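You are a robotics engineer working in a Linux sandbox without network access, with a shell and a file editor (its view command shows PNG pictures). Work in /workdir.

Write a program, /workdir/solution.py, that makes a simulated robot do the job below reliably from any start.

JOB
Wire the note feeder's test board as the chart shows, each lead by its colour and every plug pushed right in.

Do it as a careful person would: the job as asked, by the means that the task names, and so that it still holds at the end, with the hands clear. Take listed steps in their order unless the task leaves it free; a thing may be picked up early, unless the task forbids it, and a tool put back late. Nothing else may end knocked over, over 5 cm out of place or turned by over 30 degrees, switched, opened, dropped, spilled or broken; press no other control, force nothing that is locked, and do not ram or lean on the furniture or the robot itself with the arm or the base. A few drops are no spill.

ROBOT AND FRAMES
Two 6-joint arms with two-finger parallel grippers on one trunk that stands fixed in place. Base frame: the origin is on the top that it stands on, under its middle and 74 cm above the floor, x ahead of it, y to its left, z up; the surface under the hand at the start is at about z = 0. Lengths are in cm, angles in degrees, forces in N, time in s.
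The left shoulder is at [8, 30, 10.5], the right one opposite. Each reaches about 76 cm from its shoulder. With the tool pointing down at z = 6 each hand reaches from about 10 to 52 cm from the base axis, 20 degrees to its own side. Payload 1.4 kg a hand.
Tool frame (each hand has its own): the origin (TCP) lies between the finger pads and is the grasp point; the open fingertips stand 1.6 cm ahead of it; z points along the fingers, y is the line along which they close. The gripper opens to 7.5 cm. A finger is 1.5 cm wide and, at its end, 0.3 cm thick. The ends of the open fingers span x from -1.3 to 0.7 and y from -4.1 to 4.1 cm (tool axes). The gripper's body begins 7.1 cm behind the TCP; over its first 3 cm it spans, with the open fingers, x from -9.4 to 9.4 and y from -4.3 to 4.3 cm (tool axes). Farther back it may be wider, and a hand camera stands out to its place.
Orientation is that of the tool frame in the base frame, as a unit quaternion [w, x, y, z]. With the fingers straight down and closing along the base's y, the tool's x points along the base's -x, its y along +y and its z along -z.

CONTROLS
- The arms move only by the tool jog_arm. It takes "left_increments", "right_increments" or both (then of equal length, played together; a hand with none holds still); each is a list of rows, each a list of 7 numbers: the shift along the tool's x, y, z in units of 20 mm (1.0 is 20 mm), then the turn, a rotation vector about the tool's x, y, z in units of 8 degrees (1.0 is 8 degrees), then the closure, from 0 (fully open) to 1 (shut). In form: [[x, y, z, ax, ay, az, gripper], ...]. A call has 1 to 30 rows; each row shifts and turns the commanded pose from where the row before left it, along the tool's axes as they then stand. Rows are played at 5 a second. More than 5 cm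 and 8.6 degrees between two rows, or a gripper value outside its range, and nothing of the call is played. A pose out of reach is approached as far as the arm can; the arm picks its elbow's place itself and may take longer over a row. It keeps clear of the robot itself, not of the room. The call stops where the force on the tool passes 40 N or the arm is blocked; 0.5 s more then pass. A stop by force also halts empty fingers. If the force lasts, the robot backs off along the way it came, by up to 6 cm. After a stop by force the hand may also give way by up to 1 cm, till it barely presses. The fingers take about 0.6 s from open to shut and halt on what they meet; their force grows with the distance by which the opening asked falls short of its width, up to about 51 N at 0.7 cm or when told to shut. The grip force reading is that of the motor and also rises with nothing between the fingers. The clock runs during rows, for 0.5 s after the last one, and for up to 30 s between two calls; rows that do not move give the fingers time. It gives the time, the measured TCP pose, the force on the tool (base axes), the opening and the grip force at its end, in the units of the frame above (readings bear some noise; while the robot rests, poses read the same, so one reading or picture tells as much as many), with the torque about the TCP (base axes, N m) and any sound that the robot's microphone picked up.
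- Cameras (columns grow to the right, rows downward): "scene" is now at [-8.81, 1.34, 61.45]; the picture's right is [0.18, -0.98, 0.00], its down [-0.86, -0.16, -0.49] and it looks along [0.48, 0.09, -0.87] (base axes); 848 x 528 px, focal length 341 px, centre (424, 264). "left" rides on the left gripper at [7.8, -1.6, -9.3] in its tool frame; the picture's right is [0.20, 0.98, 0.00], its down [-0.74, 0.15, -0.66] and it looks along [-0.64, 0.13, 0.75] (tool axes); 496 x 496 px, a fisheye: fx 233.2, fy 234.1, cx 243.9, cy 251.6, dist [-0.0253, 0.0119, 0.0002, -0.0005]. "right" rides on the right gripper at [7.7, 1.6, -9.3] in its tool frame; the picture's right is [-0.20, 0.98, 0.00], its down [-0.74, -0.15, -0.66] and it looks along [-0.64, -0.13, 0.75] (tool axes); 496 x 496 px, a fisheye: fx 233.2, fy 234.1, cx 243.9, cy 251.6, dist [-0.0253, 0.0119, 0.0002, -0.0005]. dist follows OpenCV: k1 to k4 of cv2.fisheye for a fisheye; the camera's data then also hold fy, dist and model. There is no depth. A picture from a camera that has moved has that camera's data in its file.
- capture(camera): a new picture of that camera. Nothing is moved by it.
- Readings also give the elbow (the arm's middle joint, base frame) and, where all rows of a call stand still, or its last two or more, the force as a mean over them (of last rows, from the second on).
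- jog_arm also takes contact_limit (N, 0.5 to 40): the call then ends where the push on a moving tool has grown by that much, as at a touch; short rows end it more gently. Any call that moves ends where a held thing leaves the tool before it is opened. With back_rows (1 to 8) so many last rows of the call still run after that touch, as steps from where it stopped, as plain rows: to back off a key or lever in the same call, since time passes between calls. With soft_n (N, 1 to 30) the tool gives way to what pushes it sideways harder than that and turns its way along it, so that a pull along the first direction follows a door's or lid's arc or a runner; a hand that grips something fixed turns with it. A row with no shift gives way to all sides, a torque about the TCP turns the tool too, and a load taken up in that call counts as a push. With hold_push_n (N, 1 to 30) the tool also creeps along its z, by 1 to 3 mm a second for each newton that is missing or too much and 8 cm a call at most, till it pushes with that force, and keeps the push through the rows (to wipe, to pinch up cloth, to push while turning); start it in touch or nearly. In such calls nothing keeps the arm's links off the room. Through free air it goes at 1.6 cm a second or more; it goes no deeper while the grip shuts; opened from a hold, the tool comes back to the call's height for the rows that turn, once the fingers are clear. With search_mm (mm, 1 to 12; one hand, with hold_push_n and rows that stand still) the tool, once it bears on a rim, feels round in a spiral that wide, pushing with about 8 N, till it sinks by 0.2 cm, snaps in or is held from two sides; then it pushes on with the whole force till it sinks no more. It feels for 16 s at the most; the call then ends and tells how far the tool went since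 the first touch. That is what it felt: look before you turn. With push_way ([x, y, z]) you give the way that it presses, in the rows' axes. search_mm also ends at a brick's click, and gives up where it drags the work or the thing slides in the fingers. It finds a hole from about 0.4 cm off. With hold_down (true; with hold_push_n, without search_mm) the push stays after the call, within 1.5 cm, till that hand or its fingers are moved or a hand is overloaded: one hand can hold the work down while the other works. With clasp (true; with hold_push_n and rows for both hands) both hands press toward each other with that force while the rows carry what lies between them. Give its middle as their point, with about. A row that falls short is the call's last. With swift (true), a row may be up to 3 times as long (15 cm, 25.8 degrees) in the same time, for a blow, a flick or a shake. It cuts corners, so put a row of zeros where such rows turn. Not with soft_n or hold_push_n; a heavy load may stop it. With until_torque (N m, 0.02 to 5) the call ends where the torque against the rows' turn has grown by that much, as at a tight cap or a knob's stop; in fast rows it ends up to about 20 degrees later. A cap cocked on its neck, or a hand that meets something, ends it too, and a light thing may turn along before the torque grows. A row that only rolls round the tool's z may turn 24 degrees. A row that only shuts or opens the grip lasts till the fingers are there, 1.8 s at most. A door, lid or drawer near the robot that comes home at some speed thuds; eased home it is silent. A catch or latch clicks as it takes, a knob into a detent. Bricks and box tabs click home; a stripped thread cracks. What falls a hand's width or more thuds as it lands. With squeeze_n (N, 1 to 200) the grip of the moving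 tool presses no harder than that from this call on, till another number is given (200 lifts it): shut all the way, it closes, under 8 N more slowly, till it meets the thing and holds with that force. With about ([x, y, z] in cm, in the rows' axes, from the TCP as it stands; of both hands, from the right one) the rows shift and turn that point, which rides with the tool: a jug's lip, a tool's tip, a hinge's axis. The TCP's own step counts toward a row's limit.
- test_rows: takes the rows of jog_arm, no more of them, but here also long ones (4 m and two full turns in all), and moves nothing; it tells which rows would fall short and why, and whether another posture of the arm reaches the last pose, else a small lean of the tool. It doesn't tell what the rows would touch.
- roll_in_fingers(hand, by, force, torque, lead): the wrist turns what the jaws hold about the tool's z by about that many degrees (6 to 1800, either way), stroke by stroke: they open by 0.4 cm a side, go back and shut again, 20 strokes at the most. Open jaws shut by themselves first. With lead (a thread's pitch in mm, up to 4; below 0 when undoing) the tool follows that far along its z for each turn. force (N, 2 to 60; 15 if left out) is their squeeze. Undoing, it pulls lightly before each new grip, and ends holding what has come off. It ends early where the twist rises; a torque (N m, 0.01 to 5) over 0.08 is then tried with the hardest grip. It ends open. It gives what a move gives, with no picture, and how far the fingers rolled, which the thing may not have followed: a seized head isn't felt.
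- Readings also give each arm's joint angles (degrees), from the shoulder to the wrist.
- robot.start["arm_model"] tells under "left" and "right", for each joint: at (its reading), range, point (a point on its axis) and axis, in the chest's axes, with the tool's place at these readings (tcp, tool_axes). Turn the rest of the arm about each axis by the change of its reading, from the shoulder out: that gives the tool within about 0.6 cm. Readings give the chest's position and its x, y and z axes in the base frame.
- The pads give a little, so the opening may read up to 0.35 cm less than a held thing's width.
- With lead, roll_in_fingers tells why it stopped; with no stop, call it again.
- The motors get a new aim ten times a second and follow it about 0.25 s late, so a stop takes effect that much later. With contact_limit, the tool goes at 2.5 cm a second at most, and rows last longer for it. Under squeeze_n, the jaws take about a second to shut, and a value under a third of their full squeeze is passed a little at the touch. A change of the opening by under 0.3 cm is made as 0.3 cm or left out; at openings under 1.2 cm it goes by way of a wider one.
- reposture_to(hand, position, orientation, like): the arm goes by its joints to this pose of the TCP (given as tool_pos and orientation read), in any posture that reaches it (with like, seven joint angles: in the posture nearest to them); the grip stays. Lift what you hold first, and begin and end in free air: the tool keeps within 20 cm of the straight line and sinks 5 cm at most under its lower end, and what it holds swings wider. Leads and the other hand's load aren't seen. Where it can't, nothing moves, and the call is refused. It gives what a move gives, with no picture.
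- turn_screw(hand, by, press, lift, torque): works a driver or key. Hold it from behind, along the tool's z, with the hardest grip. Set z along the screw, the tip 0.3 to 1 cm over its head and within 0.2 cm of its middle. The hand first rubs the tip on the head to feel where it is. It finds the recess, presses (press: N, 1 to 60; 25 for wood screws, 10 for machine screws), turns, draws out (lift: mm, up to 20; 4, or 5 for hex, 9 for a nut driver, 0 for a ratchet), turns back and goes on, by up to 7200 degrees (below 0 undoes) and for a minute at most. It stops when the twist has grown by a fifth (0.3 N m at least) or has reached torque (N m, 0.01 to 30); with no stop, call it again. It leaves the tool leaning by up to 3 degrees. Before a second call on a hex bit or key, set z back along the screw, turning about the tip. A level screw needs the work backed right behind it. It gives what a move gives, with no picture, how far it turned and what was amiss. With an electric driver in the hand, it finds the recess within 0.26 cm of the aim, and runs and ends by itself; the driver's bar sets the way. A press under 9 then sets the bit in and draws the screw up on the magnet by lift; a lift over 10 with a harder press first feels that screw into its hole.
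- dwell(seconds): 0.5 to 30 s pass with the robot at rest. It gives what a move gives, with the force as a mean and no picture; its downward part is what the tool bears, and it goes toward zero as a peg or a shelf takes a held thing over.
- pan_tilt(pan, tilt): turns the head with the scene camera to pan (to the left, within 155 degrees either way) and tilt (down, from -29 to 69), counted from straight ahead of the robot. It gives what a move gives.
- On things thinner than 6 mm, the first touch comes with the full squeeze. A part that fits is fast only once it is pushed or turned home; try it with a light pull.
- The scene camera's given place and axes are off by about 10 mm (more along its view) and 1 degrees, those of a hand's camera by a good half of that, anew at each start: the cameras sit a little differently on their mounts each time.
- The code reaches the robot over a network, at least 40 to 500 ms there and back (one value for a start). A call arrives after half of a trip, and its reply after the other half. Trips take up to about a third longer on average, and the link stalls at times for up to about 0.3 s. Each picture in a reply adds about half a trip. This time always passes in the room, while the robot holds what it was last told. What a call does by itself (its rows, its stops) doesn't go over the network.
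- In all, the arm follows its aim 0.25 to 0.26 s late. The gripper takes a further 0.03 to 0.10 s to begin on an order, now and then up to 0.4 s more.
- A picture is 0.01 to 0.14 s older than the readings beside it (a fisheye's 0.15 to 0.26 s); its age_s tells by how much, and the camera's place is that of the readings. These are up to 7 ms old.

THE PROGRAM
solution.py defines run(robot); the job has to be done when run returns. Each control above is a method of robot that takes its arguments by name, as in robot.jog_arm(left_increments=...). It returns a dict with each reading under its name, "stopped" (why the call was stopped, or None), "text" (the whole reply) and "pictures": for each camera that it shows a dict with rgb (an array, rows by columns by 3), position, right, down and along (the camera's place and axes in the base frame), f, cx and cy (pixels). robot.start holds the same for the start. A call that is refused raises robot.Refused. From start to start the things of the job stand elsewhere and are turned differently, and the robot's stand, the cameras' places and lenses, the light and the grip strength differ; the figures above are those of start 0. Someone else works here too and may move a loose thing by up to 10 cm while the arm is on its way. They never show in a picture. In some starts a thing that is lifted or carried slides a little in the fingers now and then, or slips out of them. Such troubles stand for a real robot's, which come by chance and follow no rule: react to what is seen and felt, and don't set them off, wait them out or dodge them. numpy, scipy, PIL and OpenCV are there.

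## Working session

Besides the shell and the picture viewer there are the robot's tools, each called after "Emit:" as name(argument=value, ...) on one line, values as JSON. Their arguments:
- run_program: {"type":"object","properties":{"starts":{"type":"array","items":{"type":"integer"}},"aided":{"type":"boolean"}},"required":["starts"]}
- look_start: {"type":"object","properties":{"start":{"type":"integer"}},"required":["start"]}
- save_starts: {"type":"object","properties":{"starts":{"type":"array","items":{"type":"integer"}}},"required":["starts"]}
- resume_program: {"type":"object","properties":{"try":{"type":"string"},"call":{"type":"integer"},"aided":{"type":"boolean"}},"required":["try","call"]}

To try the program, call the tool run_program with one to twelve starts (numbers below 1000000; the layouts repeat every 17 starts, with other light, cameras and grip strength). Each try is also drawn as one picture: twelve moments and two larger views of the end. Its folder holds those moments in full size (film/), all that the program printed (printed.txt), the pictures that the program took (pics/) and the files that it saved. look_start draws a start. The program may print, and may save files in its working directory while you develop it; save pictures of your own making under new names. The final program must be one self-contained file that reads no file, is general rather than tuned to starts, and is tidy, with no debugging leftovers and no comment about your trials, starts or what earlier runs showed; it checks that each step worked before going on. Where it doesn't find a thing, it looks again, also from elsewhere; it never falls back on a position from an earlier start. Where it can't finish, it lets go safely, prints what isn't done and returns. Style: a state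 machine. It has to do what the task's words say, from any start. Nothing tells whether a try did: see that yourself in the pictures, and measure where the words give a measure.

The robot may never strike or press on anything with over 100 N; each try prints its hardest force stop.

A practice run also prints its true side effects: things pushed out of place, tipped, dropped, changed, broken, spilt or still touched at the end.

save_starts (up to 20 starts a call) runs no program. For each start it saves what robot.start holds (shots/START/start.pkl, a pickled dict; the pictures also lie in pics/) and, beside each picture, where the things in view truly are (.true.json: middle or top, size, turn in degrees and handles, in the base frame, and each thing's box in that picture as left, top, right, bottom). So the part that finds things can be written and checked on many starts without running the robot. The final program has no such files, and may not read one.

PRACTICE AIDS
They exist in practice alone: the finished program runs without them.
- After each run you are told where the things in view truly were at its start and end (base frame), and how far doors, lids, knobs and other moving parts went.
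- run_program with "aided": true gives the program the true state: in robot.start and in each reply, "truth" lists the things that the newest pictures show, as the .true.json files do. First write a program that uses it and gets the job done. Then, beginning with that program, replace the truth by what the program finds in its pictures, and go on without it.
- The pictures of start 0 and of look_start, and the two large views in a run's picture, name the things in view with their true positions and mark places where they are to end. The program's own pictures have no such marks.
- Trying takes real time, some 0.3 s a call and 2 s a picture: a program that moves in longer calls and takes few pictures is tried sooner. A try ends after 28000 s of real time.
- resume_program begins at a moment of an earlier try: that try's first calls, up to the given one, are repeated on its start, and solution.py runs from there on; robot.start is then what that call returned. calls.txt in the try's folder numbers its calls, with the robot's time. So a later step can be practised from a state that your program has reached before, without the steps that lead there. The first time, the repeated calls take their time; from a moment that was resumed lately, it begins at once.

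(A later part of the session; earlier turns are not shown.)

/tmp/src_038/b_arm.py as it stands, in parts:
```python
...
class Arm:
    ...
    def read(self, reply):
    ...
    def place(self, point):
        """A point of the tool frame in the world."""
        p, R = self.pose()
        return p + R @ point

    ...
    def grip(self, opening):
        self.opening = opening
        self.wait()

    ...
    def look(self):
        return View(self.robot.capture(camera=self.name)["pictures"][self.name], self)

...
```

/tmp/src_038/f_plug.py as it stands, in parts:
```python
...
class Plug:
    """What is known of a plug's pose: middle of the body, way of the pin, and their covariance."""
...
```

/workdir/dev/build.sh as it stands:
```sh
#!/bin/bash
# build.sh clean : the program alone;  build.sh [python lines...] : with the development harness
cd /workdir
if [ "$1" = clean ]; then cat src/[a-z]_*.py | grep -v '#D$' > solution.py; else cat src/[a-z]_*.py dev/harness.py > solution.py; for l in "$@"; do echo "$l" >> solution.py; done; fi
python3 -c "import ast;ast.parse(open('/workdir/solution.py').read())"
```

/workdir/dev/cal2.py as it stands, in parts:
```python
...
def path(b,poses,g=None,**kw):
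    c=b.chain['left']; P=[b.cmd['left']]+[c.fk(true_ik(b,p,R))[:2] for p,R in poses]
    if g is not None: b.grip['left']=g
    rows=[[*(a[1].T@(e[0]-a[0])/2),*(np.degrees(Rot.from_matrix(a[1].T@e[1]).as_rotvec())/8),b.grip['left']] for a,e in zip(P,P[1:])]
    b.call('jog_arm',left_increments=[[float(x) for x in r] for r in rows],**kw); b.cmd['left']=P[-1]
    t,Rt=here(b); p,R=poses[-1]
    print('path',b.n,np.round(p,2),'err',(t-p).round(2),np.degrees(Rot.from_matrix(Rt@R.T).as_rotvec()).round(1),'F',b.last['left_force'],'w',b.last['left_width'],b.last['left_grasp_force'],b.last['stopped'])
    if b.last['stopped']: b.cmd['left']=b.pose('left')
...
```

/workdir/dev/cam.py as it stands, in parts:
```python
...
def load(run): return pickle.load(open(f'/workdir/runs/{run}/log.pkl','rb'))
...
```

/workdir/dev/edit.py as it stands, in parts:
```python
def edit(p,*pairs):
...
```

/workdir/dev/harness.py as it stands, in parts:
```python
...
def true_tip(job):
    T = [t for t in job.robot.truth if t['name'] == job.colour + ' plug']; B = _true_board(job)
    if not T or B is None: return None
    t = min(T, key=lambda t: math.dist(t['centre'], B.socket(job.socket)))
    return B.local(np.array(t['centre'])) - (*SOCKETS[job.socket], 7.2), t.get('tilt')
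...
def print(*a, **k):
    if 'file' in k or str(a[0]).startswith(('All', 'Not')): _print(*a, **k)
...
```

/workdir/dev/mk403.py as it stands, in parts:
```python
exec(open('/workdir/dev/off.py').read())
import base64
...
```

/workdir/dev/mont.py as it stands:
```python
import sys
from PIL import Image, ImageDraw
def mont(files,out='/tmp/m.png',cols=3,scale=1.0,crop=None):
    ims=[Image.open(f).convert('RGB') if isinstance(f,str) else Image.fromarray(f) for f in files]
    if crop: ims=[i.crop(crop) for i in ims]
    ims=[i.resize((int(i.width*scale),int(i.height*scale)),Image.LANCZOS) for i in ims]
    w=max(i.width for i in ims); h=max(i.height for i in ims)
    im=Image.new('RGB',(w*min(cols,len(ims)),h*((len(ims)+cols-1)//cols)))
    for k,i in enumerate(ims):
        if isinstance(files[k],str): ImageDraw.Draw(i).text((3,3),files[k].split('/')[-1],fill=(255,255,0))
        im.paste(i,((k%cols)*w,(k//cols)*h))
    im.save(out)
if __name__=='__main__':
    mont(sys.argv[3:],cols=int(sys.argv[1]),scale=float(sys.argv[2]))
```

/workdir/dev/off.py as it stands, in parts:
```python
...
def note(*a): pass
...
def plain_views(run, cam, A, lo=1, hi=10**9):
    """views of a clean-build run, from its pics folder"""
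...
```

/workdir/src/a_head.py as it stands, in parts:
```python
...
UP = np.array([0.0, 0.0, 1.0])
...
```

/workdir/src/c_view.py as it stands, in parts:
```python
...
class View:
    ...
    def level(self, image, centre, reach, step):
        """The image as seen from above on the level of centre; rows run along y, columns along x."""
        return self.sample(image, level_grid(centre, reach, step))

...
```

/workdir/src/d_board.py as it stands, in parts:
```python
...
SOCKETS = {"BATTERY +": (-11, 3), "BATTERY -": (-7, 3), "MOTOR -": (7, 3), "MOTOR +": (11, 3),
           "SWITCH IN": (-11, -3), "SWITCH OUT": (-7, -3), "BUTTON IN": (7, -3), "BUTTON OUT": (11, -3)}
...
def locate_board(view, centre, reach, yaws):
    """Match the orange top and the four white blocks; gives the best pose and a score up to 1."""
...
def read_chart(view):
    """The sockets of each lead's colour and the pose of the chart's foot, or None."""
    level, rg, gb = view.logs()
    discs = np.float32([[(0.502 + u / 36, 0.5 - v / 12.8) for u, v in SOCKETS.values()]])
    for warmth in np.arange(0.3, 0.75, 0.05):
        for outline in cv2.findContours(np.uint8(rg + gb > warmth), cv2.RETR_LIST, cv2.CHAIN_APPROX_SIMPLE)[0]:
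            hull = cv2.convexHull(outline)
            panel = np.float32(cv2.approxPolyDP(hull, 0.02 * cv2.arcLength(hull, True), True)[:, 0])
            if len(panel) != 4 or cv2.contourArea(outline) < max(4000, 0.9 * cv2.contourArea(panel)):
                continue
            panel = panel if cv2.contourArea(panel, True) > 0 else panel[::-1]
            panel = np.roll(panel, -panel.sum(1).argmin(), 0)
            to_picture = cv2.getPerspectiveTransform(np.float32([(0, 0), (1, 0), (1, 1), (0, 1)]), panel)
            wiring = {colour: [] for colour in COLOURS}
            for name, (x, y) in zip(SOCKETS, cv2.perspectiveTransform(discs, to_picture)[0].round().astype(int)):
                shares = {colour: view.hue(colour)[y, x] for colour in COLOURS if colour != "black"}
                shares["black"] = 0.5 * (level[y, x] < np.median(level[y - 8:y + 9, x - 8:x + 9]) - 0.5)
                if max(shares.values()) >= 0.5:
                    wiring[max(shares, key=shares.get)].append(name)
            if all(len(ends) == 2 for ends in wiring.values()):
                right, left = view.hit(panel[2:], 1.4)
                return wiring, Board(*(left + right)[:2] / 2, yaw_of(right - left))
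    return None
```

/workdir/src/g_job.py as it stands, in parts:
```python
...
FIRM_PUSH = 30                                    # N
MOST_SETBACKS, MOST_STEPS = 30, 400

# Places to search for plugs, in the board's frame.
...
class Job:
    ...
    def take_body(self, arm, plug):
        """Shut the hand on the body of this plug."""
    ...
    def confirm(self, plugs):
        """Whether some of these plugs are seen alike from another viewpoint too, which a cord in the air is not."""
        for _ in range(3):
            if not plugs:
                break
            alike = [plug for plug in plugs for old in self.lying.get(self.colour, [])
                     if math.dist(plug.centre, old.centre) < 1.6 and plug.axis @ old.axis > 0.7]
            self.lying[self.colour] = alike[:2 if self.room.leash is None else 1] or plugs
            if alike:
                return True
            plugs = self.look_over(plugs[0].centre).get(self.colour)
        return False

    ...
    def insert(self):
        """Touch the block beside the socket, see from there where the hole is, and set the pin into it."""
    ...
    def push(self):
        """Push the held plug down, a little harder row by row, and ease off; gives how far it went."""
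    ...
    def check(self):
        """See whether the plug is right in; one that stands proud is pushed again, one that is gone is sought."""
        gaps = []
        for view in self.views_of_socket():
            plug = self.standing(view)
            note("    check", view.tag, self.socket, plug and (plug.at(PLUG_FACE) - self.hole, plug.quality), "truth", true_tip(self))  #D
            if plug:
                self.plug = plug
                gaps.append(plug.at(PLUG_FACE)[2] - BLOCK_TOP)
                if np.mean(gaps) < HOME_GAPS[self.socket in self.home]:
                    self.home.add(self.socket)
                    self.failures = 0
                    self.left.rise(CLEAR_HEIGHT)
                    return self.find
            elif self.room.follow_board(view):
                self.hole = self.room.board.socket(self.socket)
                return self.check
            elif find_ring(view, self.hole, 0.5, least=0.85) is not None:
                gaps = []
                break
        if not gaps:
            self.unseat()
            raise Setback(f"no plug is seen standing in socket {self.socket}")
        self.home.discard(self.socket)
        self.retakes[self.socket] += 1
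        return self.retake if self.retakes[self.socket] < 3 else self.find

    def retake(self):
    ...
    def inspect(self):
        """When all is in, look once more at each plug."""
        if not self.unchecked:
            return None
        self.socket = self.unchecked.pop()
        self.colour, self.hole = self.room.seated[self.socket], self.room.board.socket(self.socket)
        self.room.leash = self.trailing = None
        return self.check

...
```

View /tmp/m.png

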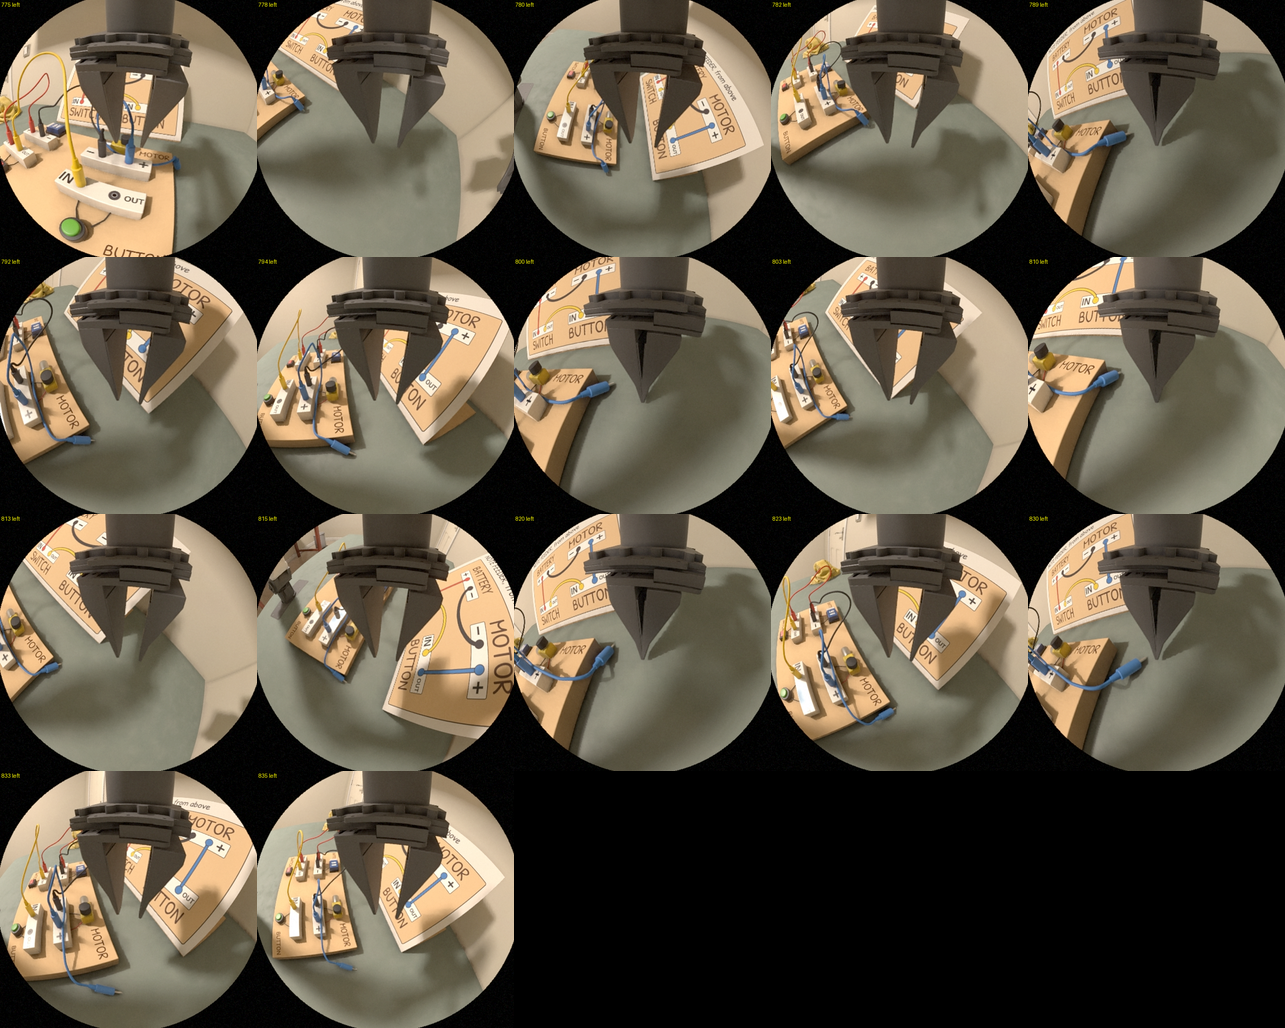

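```bash
cd /workdir; grep -v "observe\|settle\|push \|belief\|    board" runs/044_start505/notes.txt | grep -B24 -A14 SETBACK | cut -c1-170; echo ------; grep -v "    board" runs/044_start507/notes.txt | grep -B16 -A8 SETBACK | cut -c1-190; echo -----; grep -v "observe\|belief\|    board" runs/044_start509/notes.txt | grep -B4 -A2 '!! stopped' | cut -c1-130 | head -50
```

```text
STATE approach yellow MOTOR - call 290 t 477.2
  swing [36.08 -5.03  0.65] [25.3 56.2  0. ] [-29.22  -8.95   0.  ]
  approach -29.91 [  4.09 -26.52 126.31  57.7  118.02  48.45]
STATE insert yellow SWITCH OUT call 297 t 503.4
    load [0.28 0.01 1.1 ] 58.59 -0.01 width 1.08 quality 0.41 0.43
    hole [0.08 0.05 0.  ]
    peck [0.3  0.76 0.  ] depth -0.07 [-1.9 -0.9  8. ] truth (array([-0.06, -0.17,  3.6 ]), 5)
    miss [0.59 0.8  0.  ] True tilt [1.11 1.22] truth (array([-0.98,  0.48,  0.  ]), 4)
    peck [-0.29 -0.04  0.  ] depth 0.14 [-1.1 -0.3  8.5] truth (array([-0.98,  0.48,  0.  ]), 4)
    miss [-0.22 -0.25  0.  ] True tilt [0.88 1.28] truth (array([ 0.02, -0.06, -0.1 ]), 3)
    peck [-0.17  0.1   0.  ] depth 0.0 [-2.1 -0.8 10. ] truth (array([ 0.02, -0.06, -0.1 ]), 3)
    miss [-0.06  0.1  -0.  ] True tilt [0.27 0.7 ] truth (array([-0.19,  0.01,  0.  ]), 3)
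    peck [-0.19 -0.03  0.  ] depth 0.0 [-2.  -1.4 10.5] truth (array([-0.19,  0.01,  0.  ]), 3)
    miss [-0.1  -0.03  0.  ] True tilt [0.45 1.09] truth (array([-0.09,  0.02,  0.  ]), 3)
    peck [-0.05  0.1   0.  ] depth 0.03 [-2.8  0.4 10.3] truth (array([-0.09,  0.02,  0.  ]), 3)
    miss [-0.09  0.06  0.  ] True tilt [0.3  1.19] truth (array([-0.19,  0.01,  0.  ]), 3)
    peck [-0.14 -0.14  0.  ] depth 0.03 [ 0.1  0.1 10.2] truth (array([-0.19,  0.01,  0.  ]), 3)
    miss [ 0.03 -0.14 -0.  ] True tilt [0.55 1.28] truth (array([-0.01,  0.14,  0.  ]), 3)
    peck [-0.19  0.07  0.  ] depth 0.02 [-0.8  0.1  9.5] truth (array([-0.01,  0.14,  0.  ]), 3)
    miss [-0.09  0.06  0.  ] True tilt [0.03 0.74] truth (array([-0.19,  0.01,  0.  ]), 3)
    peck [-0.02 -0.05  0.  ] depth 0.05 [-1.8  0.   8.8] truth (array([-0.19,  0.01,  0.  ]), 3)
    miss [ 0.06 -0.08  0.  ] True tilt [0.69 1.37] truth (array([-0.01,  0.14,  0.  ]), 2)
    peck [0.03 0.19 0.  ] depth 0.0 [-0.2 -1.7  9.4] truth (array([-0.01,  0.14,  0.  ]), 2)
    miss [0.15 0.15 0.  ] True tilt [0.38 0.99] truth (array([-0.32,  0.19,  0.  ]), 2)
SETBACK insert the pin does not enter socket SWITCH OUT
STATE recover yellow SWITCH OUT call 317 t 544.6
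STATE approach yellow SWITCH OUT call 320 t 547.8
  swing [25.3 56.2  0. ] [25.3 56.2  0. ] [-29.22  -8.95   0.  ]
  approach 250.09 [-18.17 -26.77 125.97  57.01  69.6  -44.75]
STATE insert yellow SWITCH OUT call 326 t 570.8
    load [0.31 0.02 1.1 ] 60.16 -0.01 width 1.08 quality 0.44 0.44
    hole [ 0.04  0.01 -0.  ]
    peck [ 0.24 -0.86  0.  ] depth -0.03 [-3.6  1.5  8.7] truth (array([ 0.12, -0.04,  4.  ]), 2)
    miss [ 0.4  -1.01  0.  ] True tilt [ 2.17 -0.73] truth (array([1.  , 0.72, 0.  ]), 2)
    peck [-0.16  0.15 -0.  ] depth 0.43 [-2.1 -0.7  6. ] truth (array([1.  , 0.72, 0.  ]), 2)
    cord 332 {'yellow': 0.0, 'red': 0.0, 'blue': 0.0}
STATE seat yellow SWITCH OUT call 332 t 581.2
    eased [-0.08 -0.01 -1.38] [-0.9 -0.3  5. ] advance 0.95
    truth (array([ 0.01,  0.04, -1.4 ]), 1)
------
    observe 498 red [0.43 0.39 0.21] 44 [-0.38  0.08  0.01] [ 1.43 -0.83 -2.96]
    observe 498 red [0.4  0.34 0.29] 44 [ 0.4   0.03 -0.09] [-1.62  1.36  3.41]
    observe 498 blue [0.95 0.9  0.64] 44 [-0.09  0.06 -0.01] [-0.33  0.    0.14]
    observe 498 blue [0.95 0.89 0.63] 44 [0.11 0.54 0.15] [-8.16  0.   -0.23]
    observe 498 blue [0.59 0.57 0.31] 22 [ 0.28  0.01 -0.09] [-4.67  0.    4.03]
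    observe 498 blue [0.47 0.37 0.33] 44 [ 0.32  0.07 -0.06] [-0.9   0.    7.02]
  look_over left [37.3  56.06  0.57] 498 {'red': [([37.3, 56.2, 0.6], 1.92)], 'blue': [([38.6, 56.0, 0.6], 1.81), ([42.4, 56.3, 0.6], 1.8)]}
STATE pick red BATTERY + call 498 t 898.0
  pick left [37.33 56.16  0.61] [ 0.08  1.   -0.01] -1 0 171.39 cost 0.82 False
    observe 502 red [0.97 0.94 0.67] 40 [ 0.14 -0.19 -0.01] [-0.62  0.04 -0.88]
    belief left [37.46 56.1   0.45] [ 0.1   1.   -0.02] truth [ 0.01  0.12 -0.15]
      settle [ 0.13  0.18  0.17 -0.23  0.07  0.09] [ 0.13  0.18 -0.52  0.42  0.07  0.38] [-0.12  0.01 -0.1 ]
    observe 505 red [0.95 0.87 0.75] 38 [-0.02 -0.09 -0.06] [ 1.31 -0.12  0.08]
    belief left [37.45 55.91  0.53] [ 0.09  1.   -0.  ] truth [ 0.2   0.14 -0.07]
      settle [ 0.09  0.32 -0.06 -0.25 -0.    0.05] [ 0.09  0.16 -0.11 -0.05 -0.   -0.04] [-0.08  0.01  0.06]
    down [ 0.02 -0.1   0.85] [1.2 0.5 9.2]
SETBACK pick the left hand shut to 0.0 cm, not on a plug's body
STATE recover red BATTERY + call 510 t 918.8
STATE find red BATTERY + call 515 t 925.4
    observe 517 red [0.97 0.9  0.71] 44 [-0.14 -0.05  0.15] [-8.53  1.5   1.52]
    observe 517 red [0.97 0.9  0.7 ] 44 [0.12 1.05 0.18] [-9.89  1.74  1.74]
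    observe 517 red [0.47 0.37 0.37] 44 [-0.21  0.2   0.06] [ 4.63 -0.82 -6.91]
    observe 517 red [0.59 0.58 0.52] 14 [ 0.43 -0.42 -0.01] [-0.43  0.25 14.63]
    observe 517 blue [0.97 0.9  0.66] 44 [-0.03  0.1  -0.08] [ 5.65 -0.    0.42]
    observe 517 blue [0.99 0.9  0.64] 44 [0.05 1.05 0.09] [-9.01  0.   -3.37]
-----
    push 14 True [-0.13 -0.15 -1.51] [ 0.6  0.3 14. ]
    push 18 True [-0.14 -0.16 -1.57] [-1.4 -0.4 20.9]
    push 22 True [-0.43 -0.23 -1.95] [ 0.3  0.3 21.8]
    push 26 True [-0.5  -0.24 -2.1 ] [-0.2  0.3 26.8]
!! stopped stopped in row 2 (left hand): the force on the tool passed its limit at 46 N (the readings are from after the stop); th
    push 30 False [-0.02  0.   -1.38] [ 1.  -1.   3.9]
    eased [-0.02  0.   -1.38] [-0.7 -0.5  3.5] advance 0.95
--
    push 14 True [-0.11 -0.04 -1.56] [ 0.1 -2.1 16.7]
    push 18 True [-0.18 -0.05 -1.62] [ 0.6 -1.  20.8]
    push 22 True [-0.37 -0.04 -1.79] [ 0.5 -1.1 23.1]
    push 26 True [-0.49 -0.01 -2.04] [ 1.3 -0.4 25.8]
!! stopped stopped in row 3 (left hand): the force on the tool passed its limit at 41 N (the readings are from after the stop); th
    push 30 False [-0.03  0.03 -1.42] [ 0.4 -0.7  2.8]
    eased [-0.04  0.   -1.42] [-0.1 -0.5  2.8] advance 0.05
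--
    push 14 True [-0.14 -0.15 -1.08] [-0.2 -0.3 17.8]
    push 18 True [-0.23 -0.14 -1.58] [-0.9  0.9 17.9]
    push 22 True [-0.46 -0.1  -1.82] [ 0.  -0.5 21.1]
    push 26 True [-0.51 -0.11 -1.88] [ 0.5  0.1 25.3]
!! stopped stopped in row 2 (left hand): the force on the tool passed its limit at 40 N (the readings are from after the stop); th
    push 30 False [-0.08 -0.09 -1.36] [-0.3 -0.4  3.3]
    eased [-0.08 -0.09 -1.36] [0.4 0.5 3.9] advance 0.98
--
    push 14 True [-0.13 -0.14 -1.68] [-0.2 -1.8 19.8]
    push 18 True [-0.34 -0.07 -1.87] [ 0.2 -0.3 22. ]
    push 22 True [-0.46 -0.05 -1.97] [-1.4 -1.  25.4]
    push 26 True [-0.49 -0.07 -1.99] [-0.2 -0.1 29.2]
!! stopped stopped in row 3 (left hand): the force on the tool passed its limit at 45 N (the readings are from after the stop); th
    push 30 False [ 0.01  0.04 -1.47] [-0.2 -1.7  5.2]
    eased [ 0.04  0.02 -1.44] [-1.  -0.6  5.3] advance 0.08
--
    push 10 True [-0.17  0.04 -1.58] [-0.6  1.6 12.7]
    push 14 True [-0.21  0.01 -1.59] [-1.2  1.2 16.1]
    push 18 True [-0.37 -0.08 -1.76] [-1.5  1.4 20.9]
    push 22 True [-0.59 -0.14 -2.12] [-0.1  1.9 21.2]
!! stopped stopped in row 2 (left hand): the force on the tool passed its limit at 41 N (the readings are from after the stop); th
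    push 26 False [-0.08  0.01 -1.47] [-2.7 -1.   3.1]
    eased [-0.04  0.04 -1.43] [-2.1 -1.6  2.9] advance 0.09
```

```bash
cd /workdir; python3 - <<'E'
import sys; sys.path.insert(0,'/workdir/dev')
from edit import edit
edit('d_board.py',
("""                shares["black"] = 0.5 * (level[y, x] < np.median(level[y - 8:y + 9, x - 8:x + 9]) - 0.5)
""","""                around = level[max(0, y - 8):y + 9, max(0, x - 8):x + 9]
                shares["black"] = 0.5 * (level[y, x] < np.median(around) - 0.5)
"""))
edit('g_job.py',
("""        for _ in range(3):
            plug = Plug(left.place(left.load.centre), -UP)
            left.grip(1.8)
            left.look()  #D
            note("    truth", true_tip(self))  #D
            self.take_body(left, plug)
            if self.push() < 0.17:
                break
""","""        with contextlib.suppress(Setback):        # if the plug is not gripped again, check sees what became of it
            for _ in range(3):
                plug = Plug(left.place(left.load.centre), -UP)
                left.grip(1.8)
                left.look()  #D
                note("    truth", true_tip(self))  #D
                self.take_body(left, plug)
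                if self.push() < 0.17:
                    break
"""),
("""        return self.retake if self.retakes[self.socket] < 3 else self.find
""","""        return self.retake if self.retakes[self.socket] <= MOST_RETAKES else self.find
"""),
("""MOST_SETBACKS, MOST_STEPS = 30, 400
""","""MOST_RETAKES, MOST_SETBACKS, MOST_STEPS = 2, 30, 400
"""),
("""        if not self.unchecked:
            return None
        self.socket = self.unchecked.pop()
""","""        doubtful = [name for name in SOCKETS if name not in self.home and self.retakes[name] <= MOST_RETAKES]
        if not self.unchecked and not doubtful:
            return None
        self.socket = (self.unchecked or doubtful).pop()
"""))
E
cat > dev/t62.py <<'E'
exec(open('/workdir/dev/off.py').read())
import warnings; warnings.simplefilter('error')
for run in sorted(glob.glob('/workdir/runs/038_*')+glob.glob('/workdir/runs/044_*')):
    run=run.split('/')[-1]
    out=[]
    for v in plain_views(run,'scene',{},1,30):
        c=read_chart(v); out.append(bool(c)); locate_board(v,np.array([32.0,15,0]),45,range(-180,0,30))
    print(run,out,c and {k:tuple(x) for k,x in c[0].items()}=={'red':('BATTERY +','SWITCH IN'),'yellow':('SWITCH OUT','BUTTON IN'),'black':('BATTERY -','MOTOR -'),'blue':('MOTOR +','BUTTON OUT')})
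E
python3 dev/t62.py 2>&1 | tail -30; git -C /workdir status 2>/dev/null | head -1
```

```text
  File "<string>", line 70, in plain_views
ResourceWarning: unclosed file <_io.TextIOWrapper name='/workdir/runs/044_start508/pics/005_scene.json' mode='r' encoding='UTF-8'>
Exception ignored in: <_io.FileIO name='/workdir/runs/044_start509/pics/005_scene.json' mode='rb' closefd=True>
Traceback (most recent call last):
  File "<string>", line 70, in plain_views
ResourceWarning: unclosed file <_io.TextIOWrapper name='/workdir/runs/044_start509/pics/005_scene.json' mode='r' encoding='UTF-8'>
038_start401 [True] True
038_start402 [True] True
038_start403 [True] True
038_start404 [False, True] True
038_start405 [True] True
038_start406 [True] True
038_start407 [True] True
038_start408 [True] True
038_start409 [True] True
038_start410 [True] True
038_start411 [True] True
038_start412 [True] True
044_start498 [True] True
044_start499 [True] True
044_start500 [True] True
044_start501 [True] True
044_start502 [True] True
044_start503 [True] True
044_start504 [True] True
044_start505 [True] True
044_start506 [True] True
044_start507 [True] True
044_start508 [True] True
044_start509 [True] True
```

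```bash
cd /workdir; cat > /tmp/w.py <<'E'
import warnings, traceback, sys
sys.path.insert(0,'/workdir/dev')
exec(open('/workdir/dev/off.py').read())
ns={}; exec(open('/tmp/sol_044.py').read(),ns)
warnings.simplefilter('error')
for v in plain_views('044_start505','scene',{},1,30):
    try: ns['read_chart'](v); print('no warning')
    except RuntimeWarning: print(traceback.format_exc()[-900:])
E
python3 /tmp/w.py
```

```text
a, **kwargs)
    rout = mean(part[indexer], axis=axis, out=out)
    return _methods._mean(a, axis=axis, dtype=dtype,
           ~~~~~~~~~~~~~~^^^^^^^^^^^^^^^^^^^^^^^^^^^
                          out=out, **kwargs)
                          ^^^^^^^^^^^^^^^^^^
    warnings.warn("Mean of empty slice.", RuntimeWarning, stacklevel=2)
    ~~~~~~~~~~~~~^^^^^^^^^^^^^^^^^^^^^^^^^^^^^^^^^^^^^^^^^^^^^^^^^^^^^^
RuntimeWarning: Mean of empty slice.
Exception ignored in: <_io.FileIO name='/workdir/runs/044_start505/pics/005_scene.json' mode='rb' closefd=True>
Traceback (most recent call last):
  File "<string>", line 70, in plain_views
ResourceWarning: unclosed file <_io.TextIOWrapper name='/workdir/runs/044_start505/pics/005_scene.json' mode='r' encoding='UTF-8'>
```

```bash
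cd /workdir; bash dev/build.sh clean; python3 dev/lint.py; cp solution.py /tmp/sol_045.py; rm -rf /tmp/src_045; cp -r src /tmp/src_045; grep -c "" solution.py; grep -n "note(\|#D\|open(" solution.py
```

```text
1879
```

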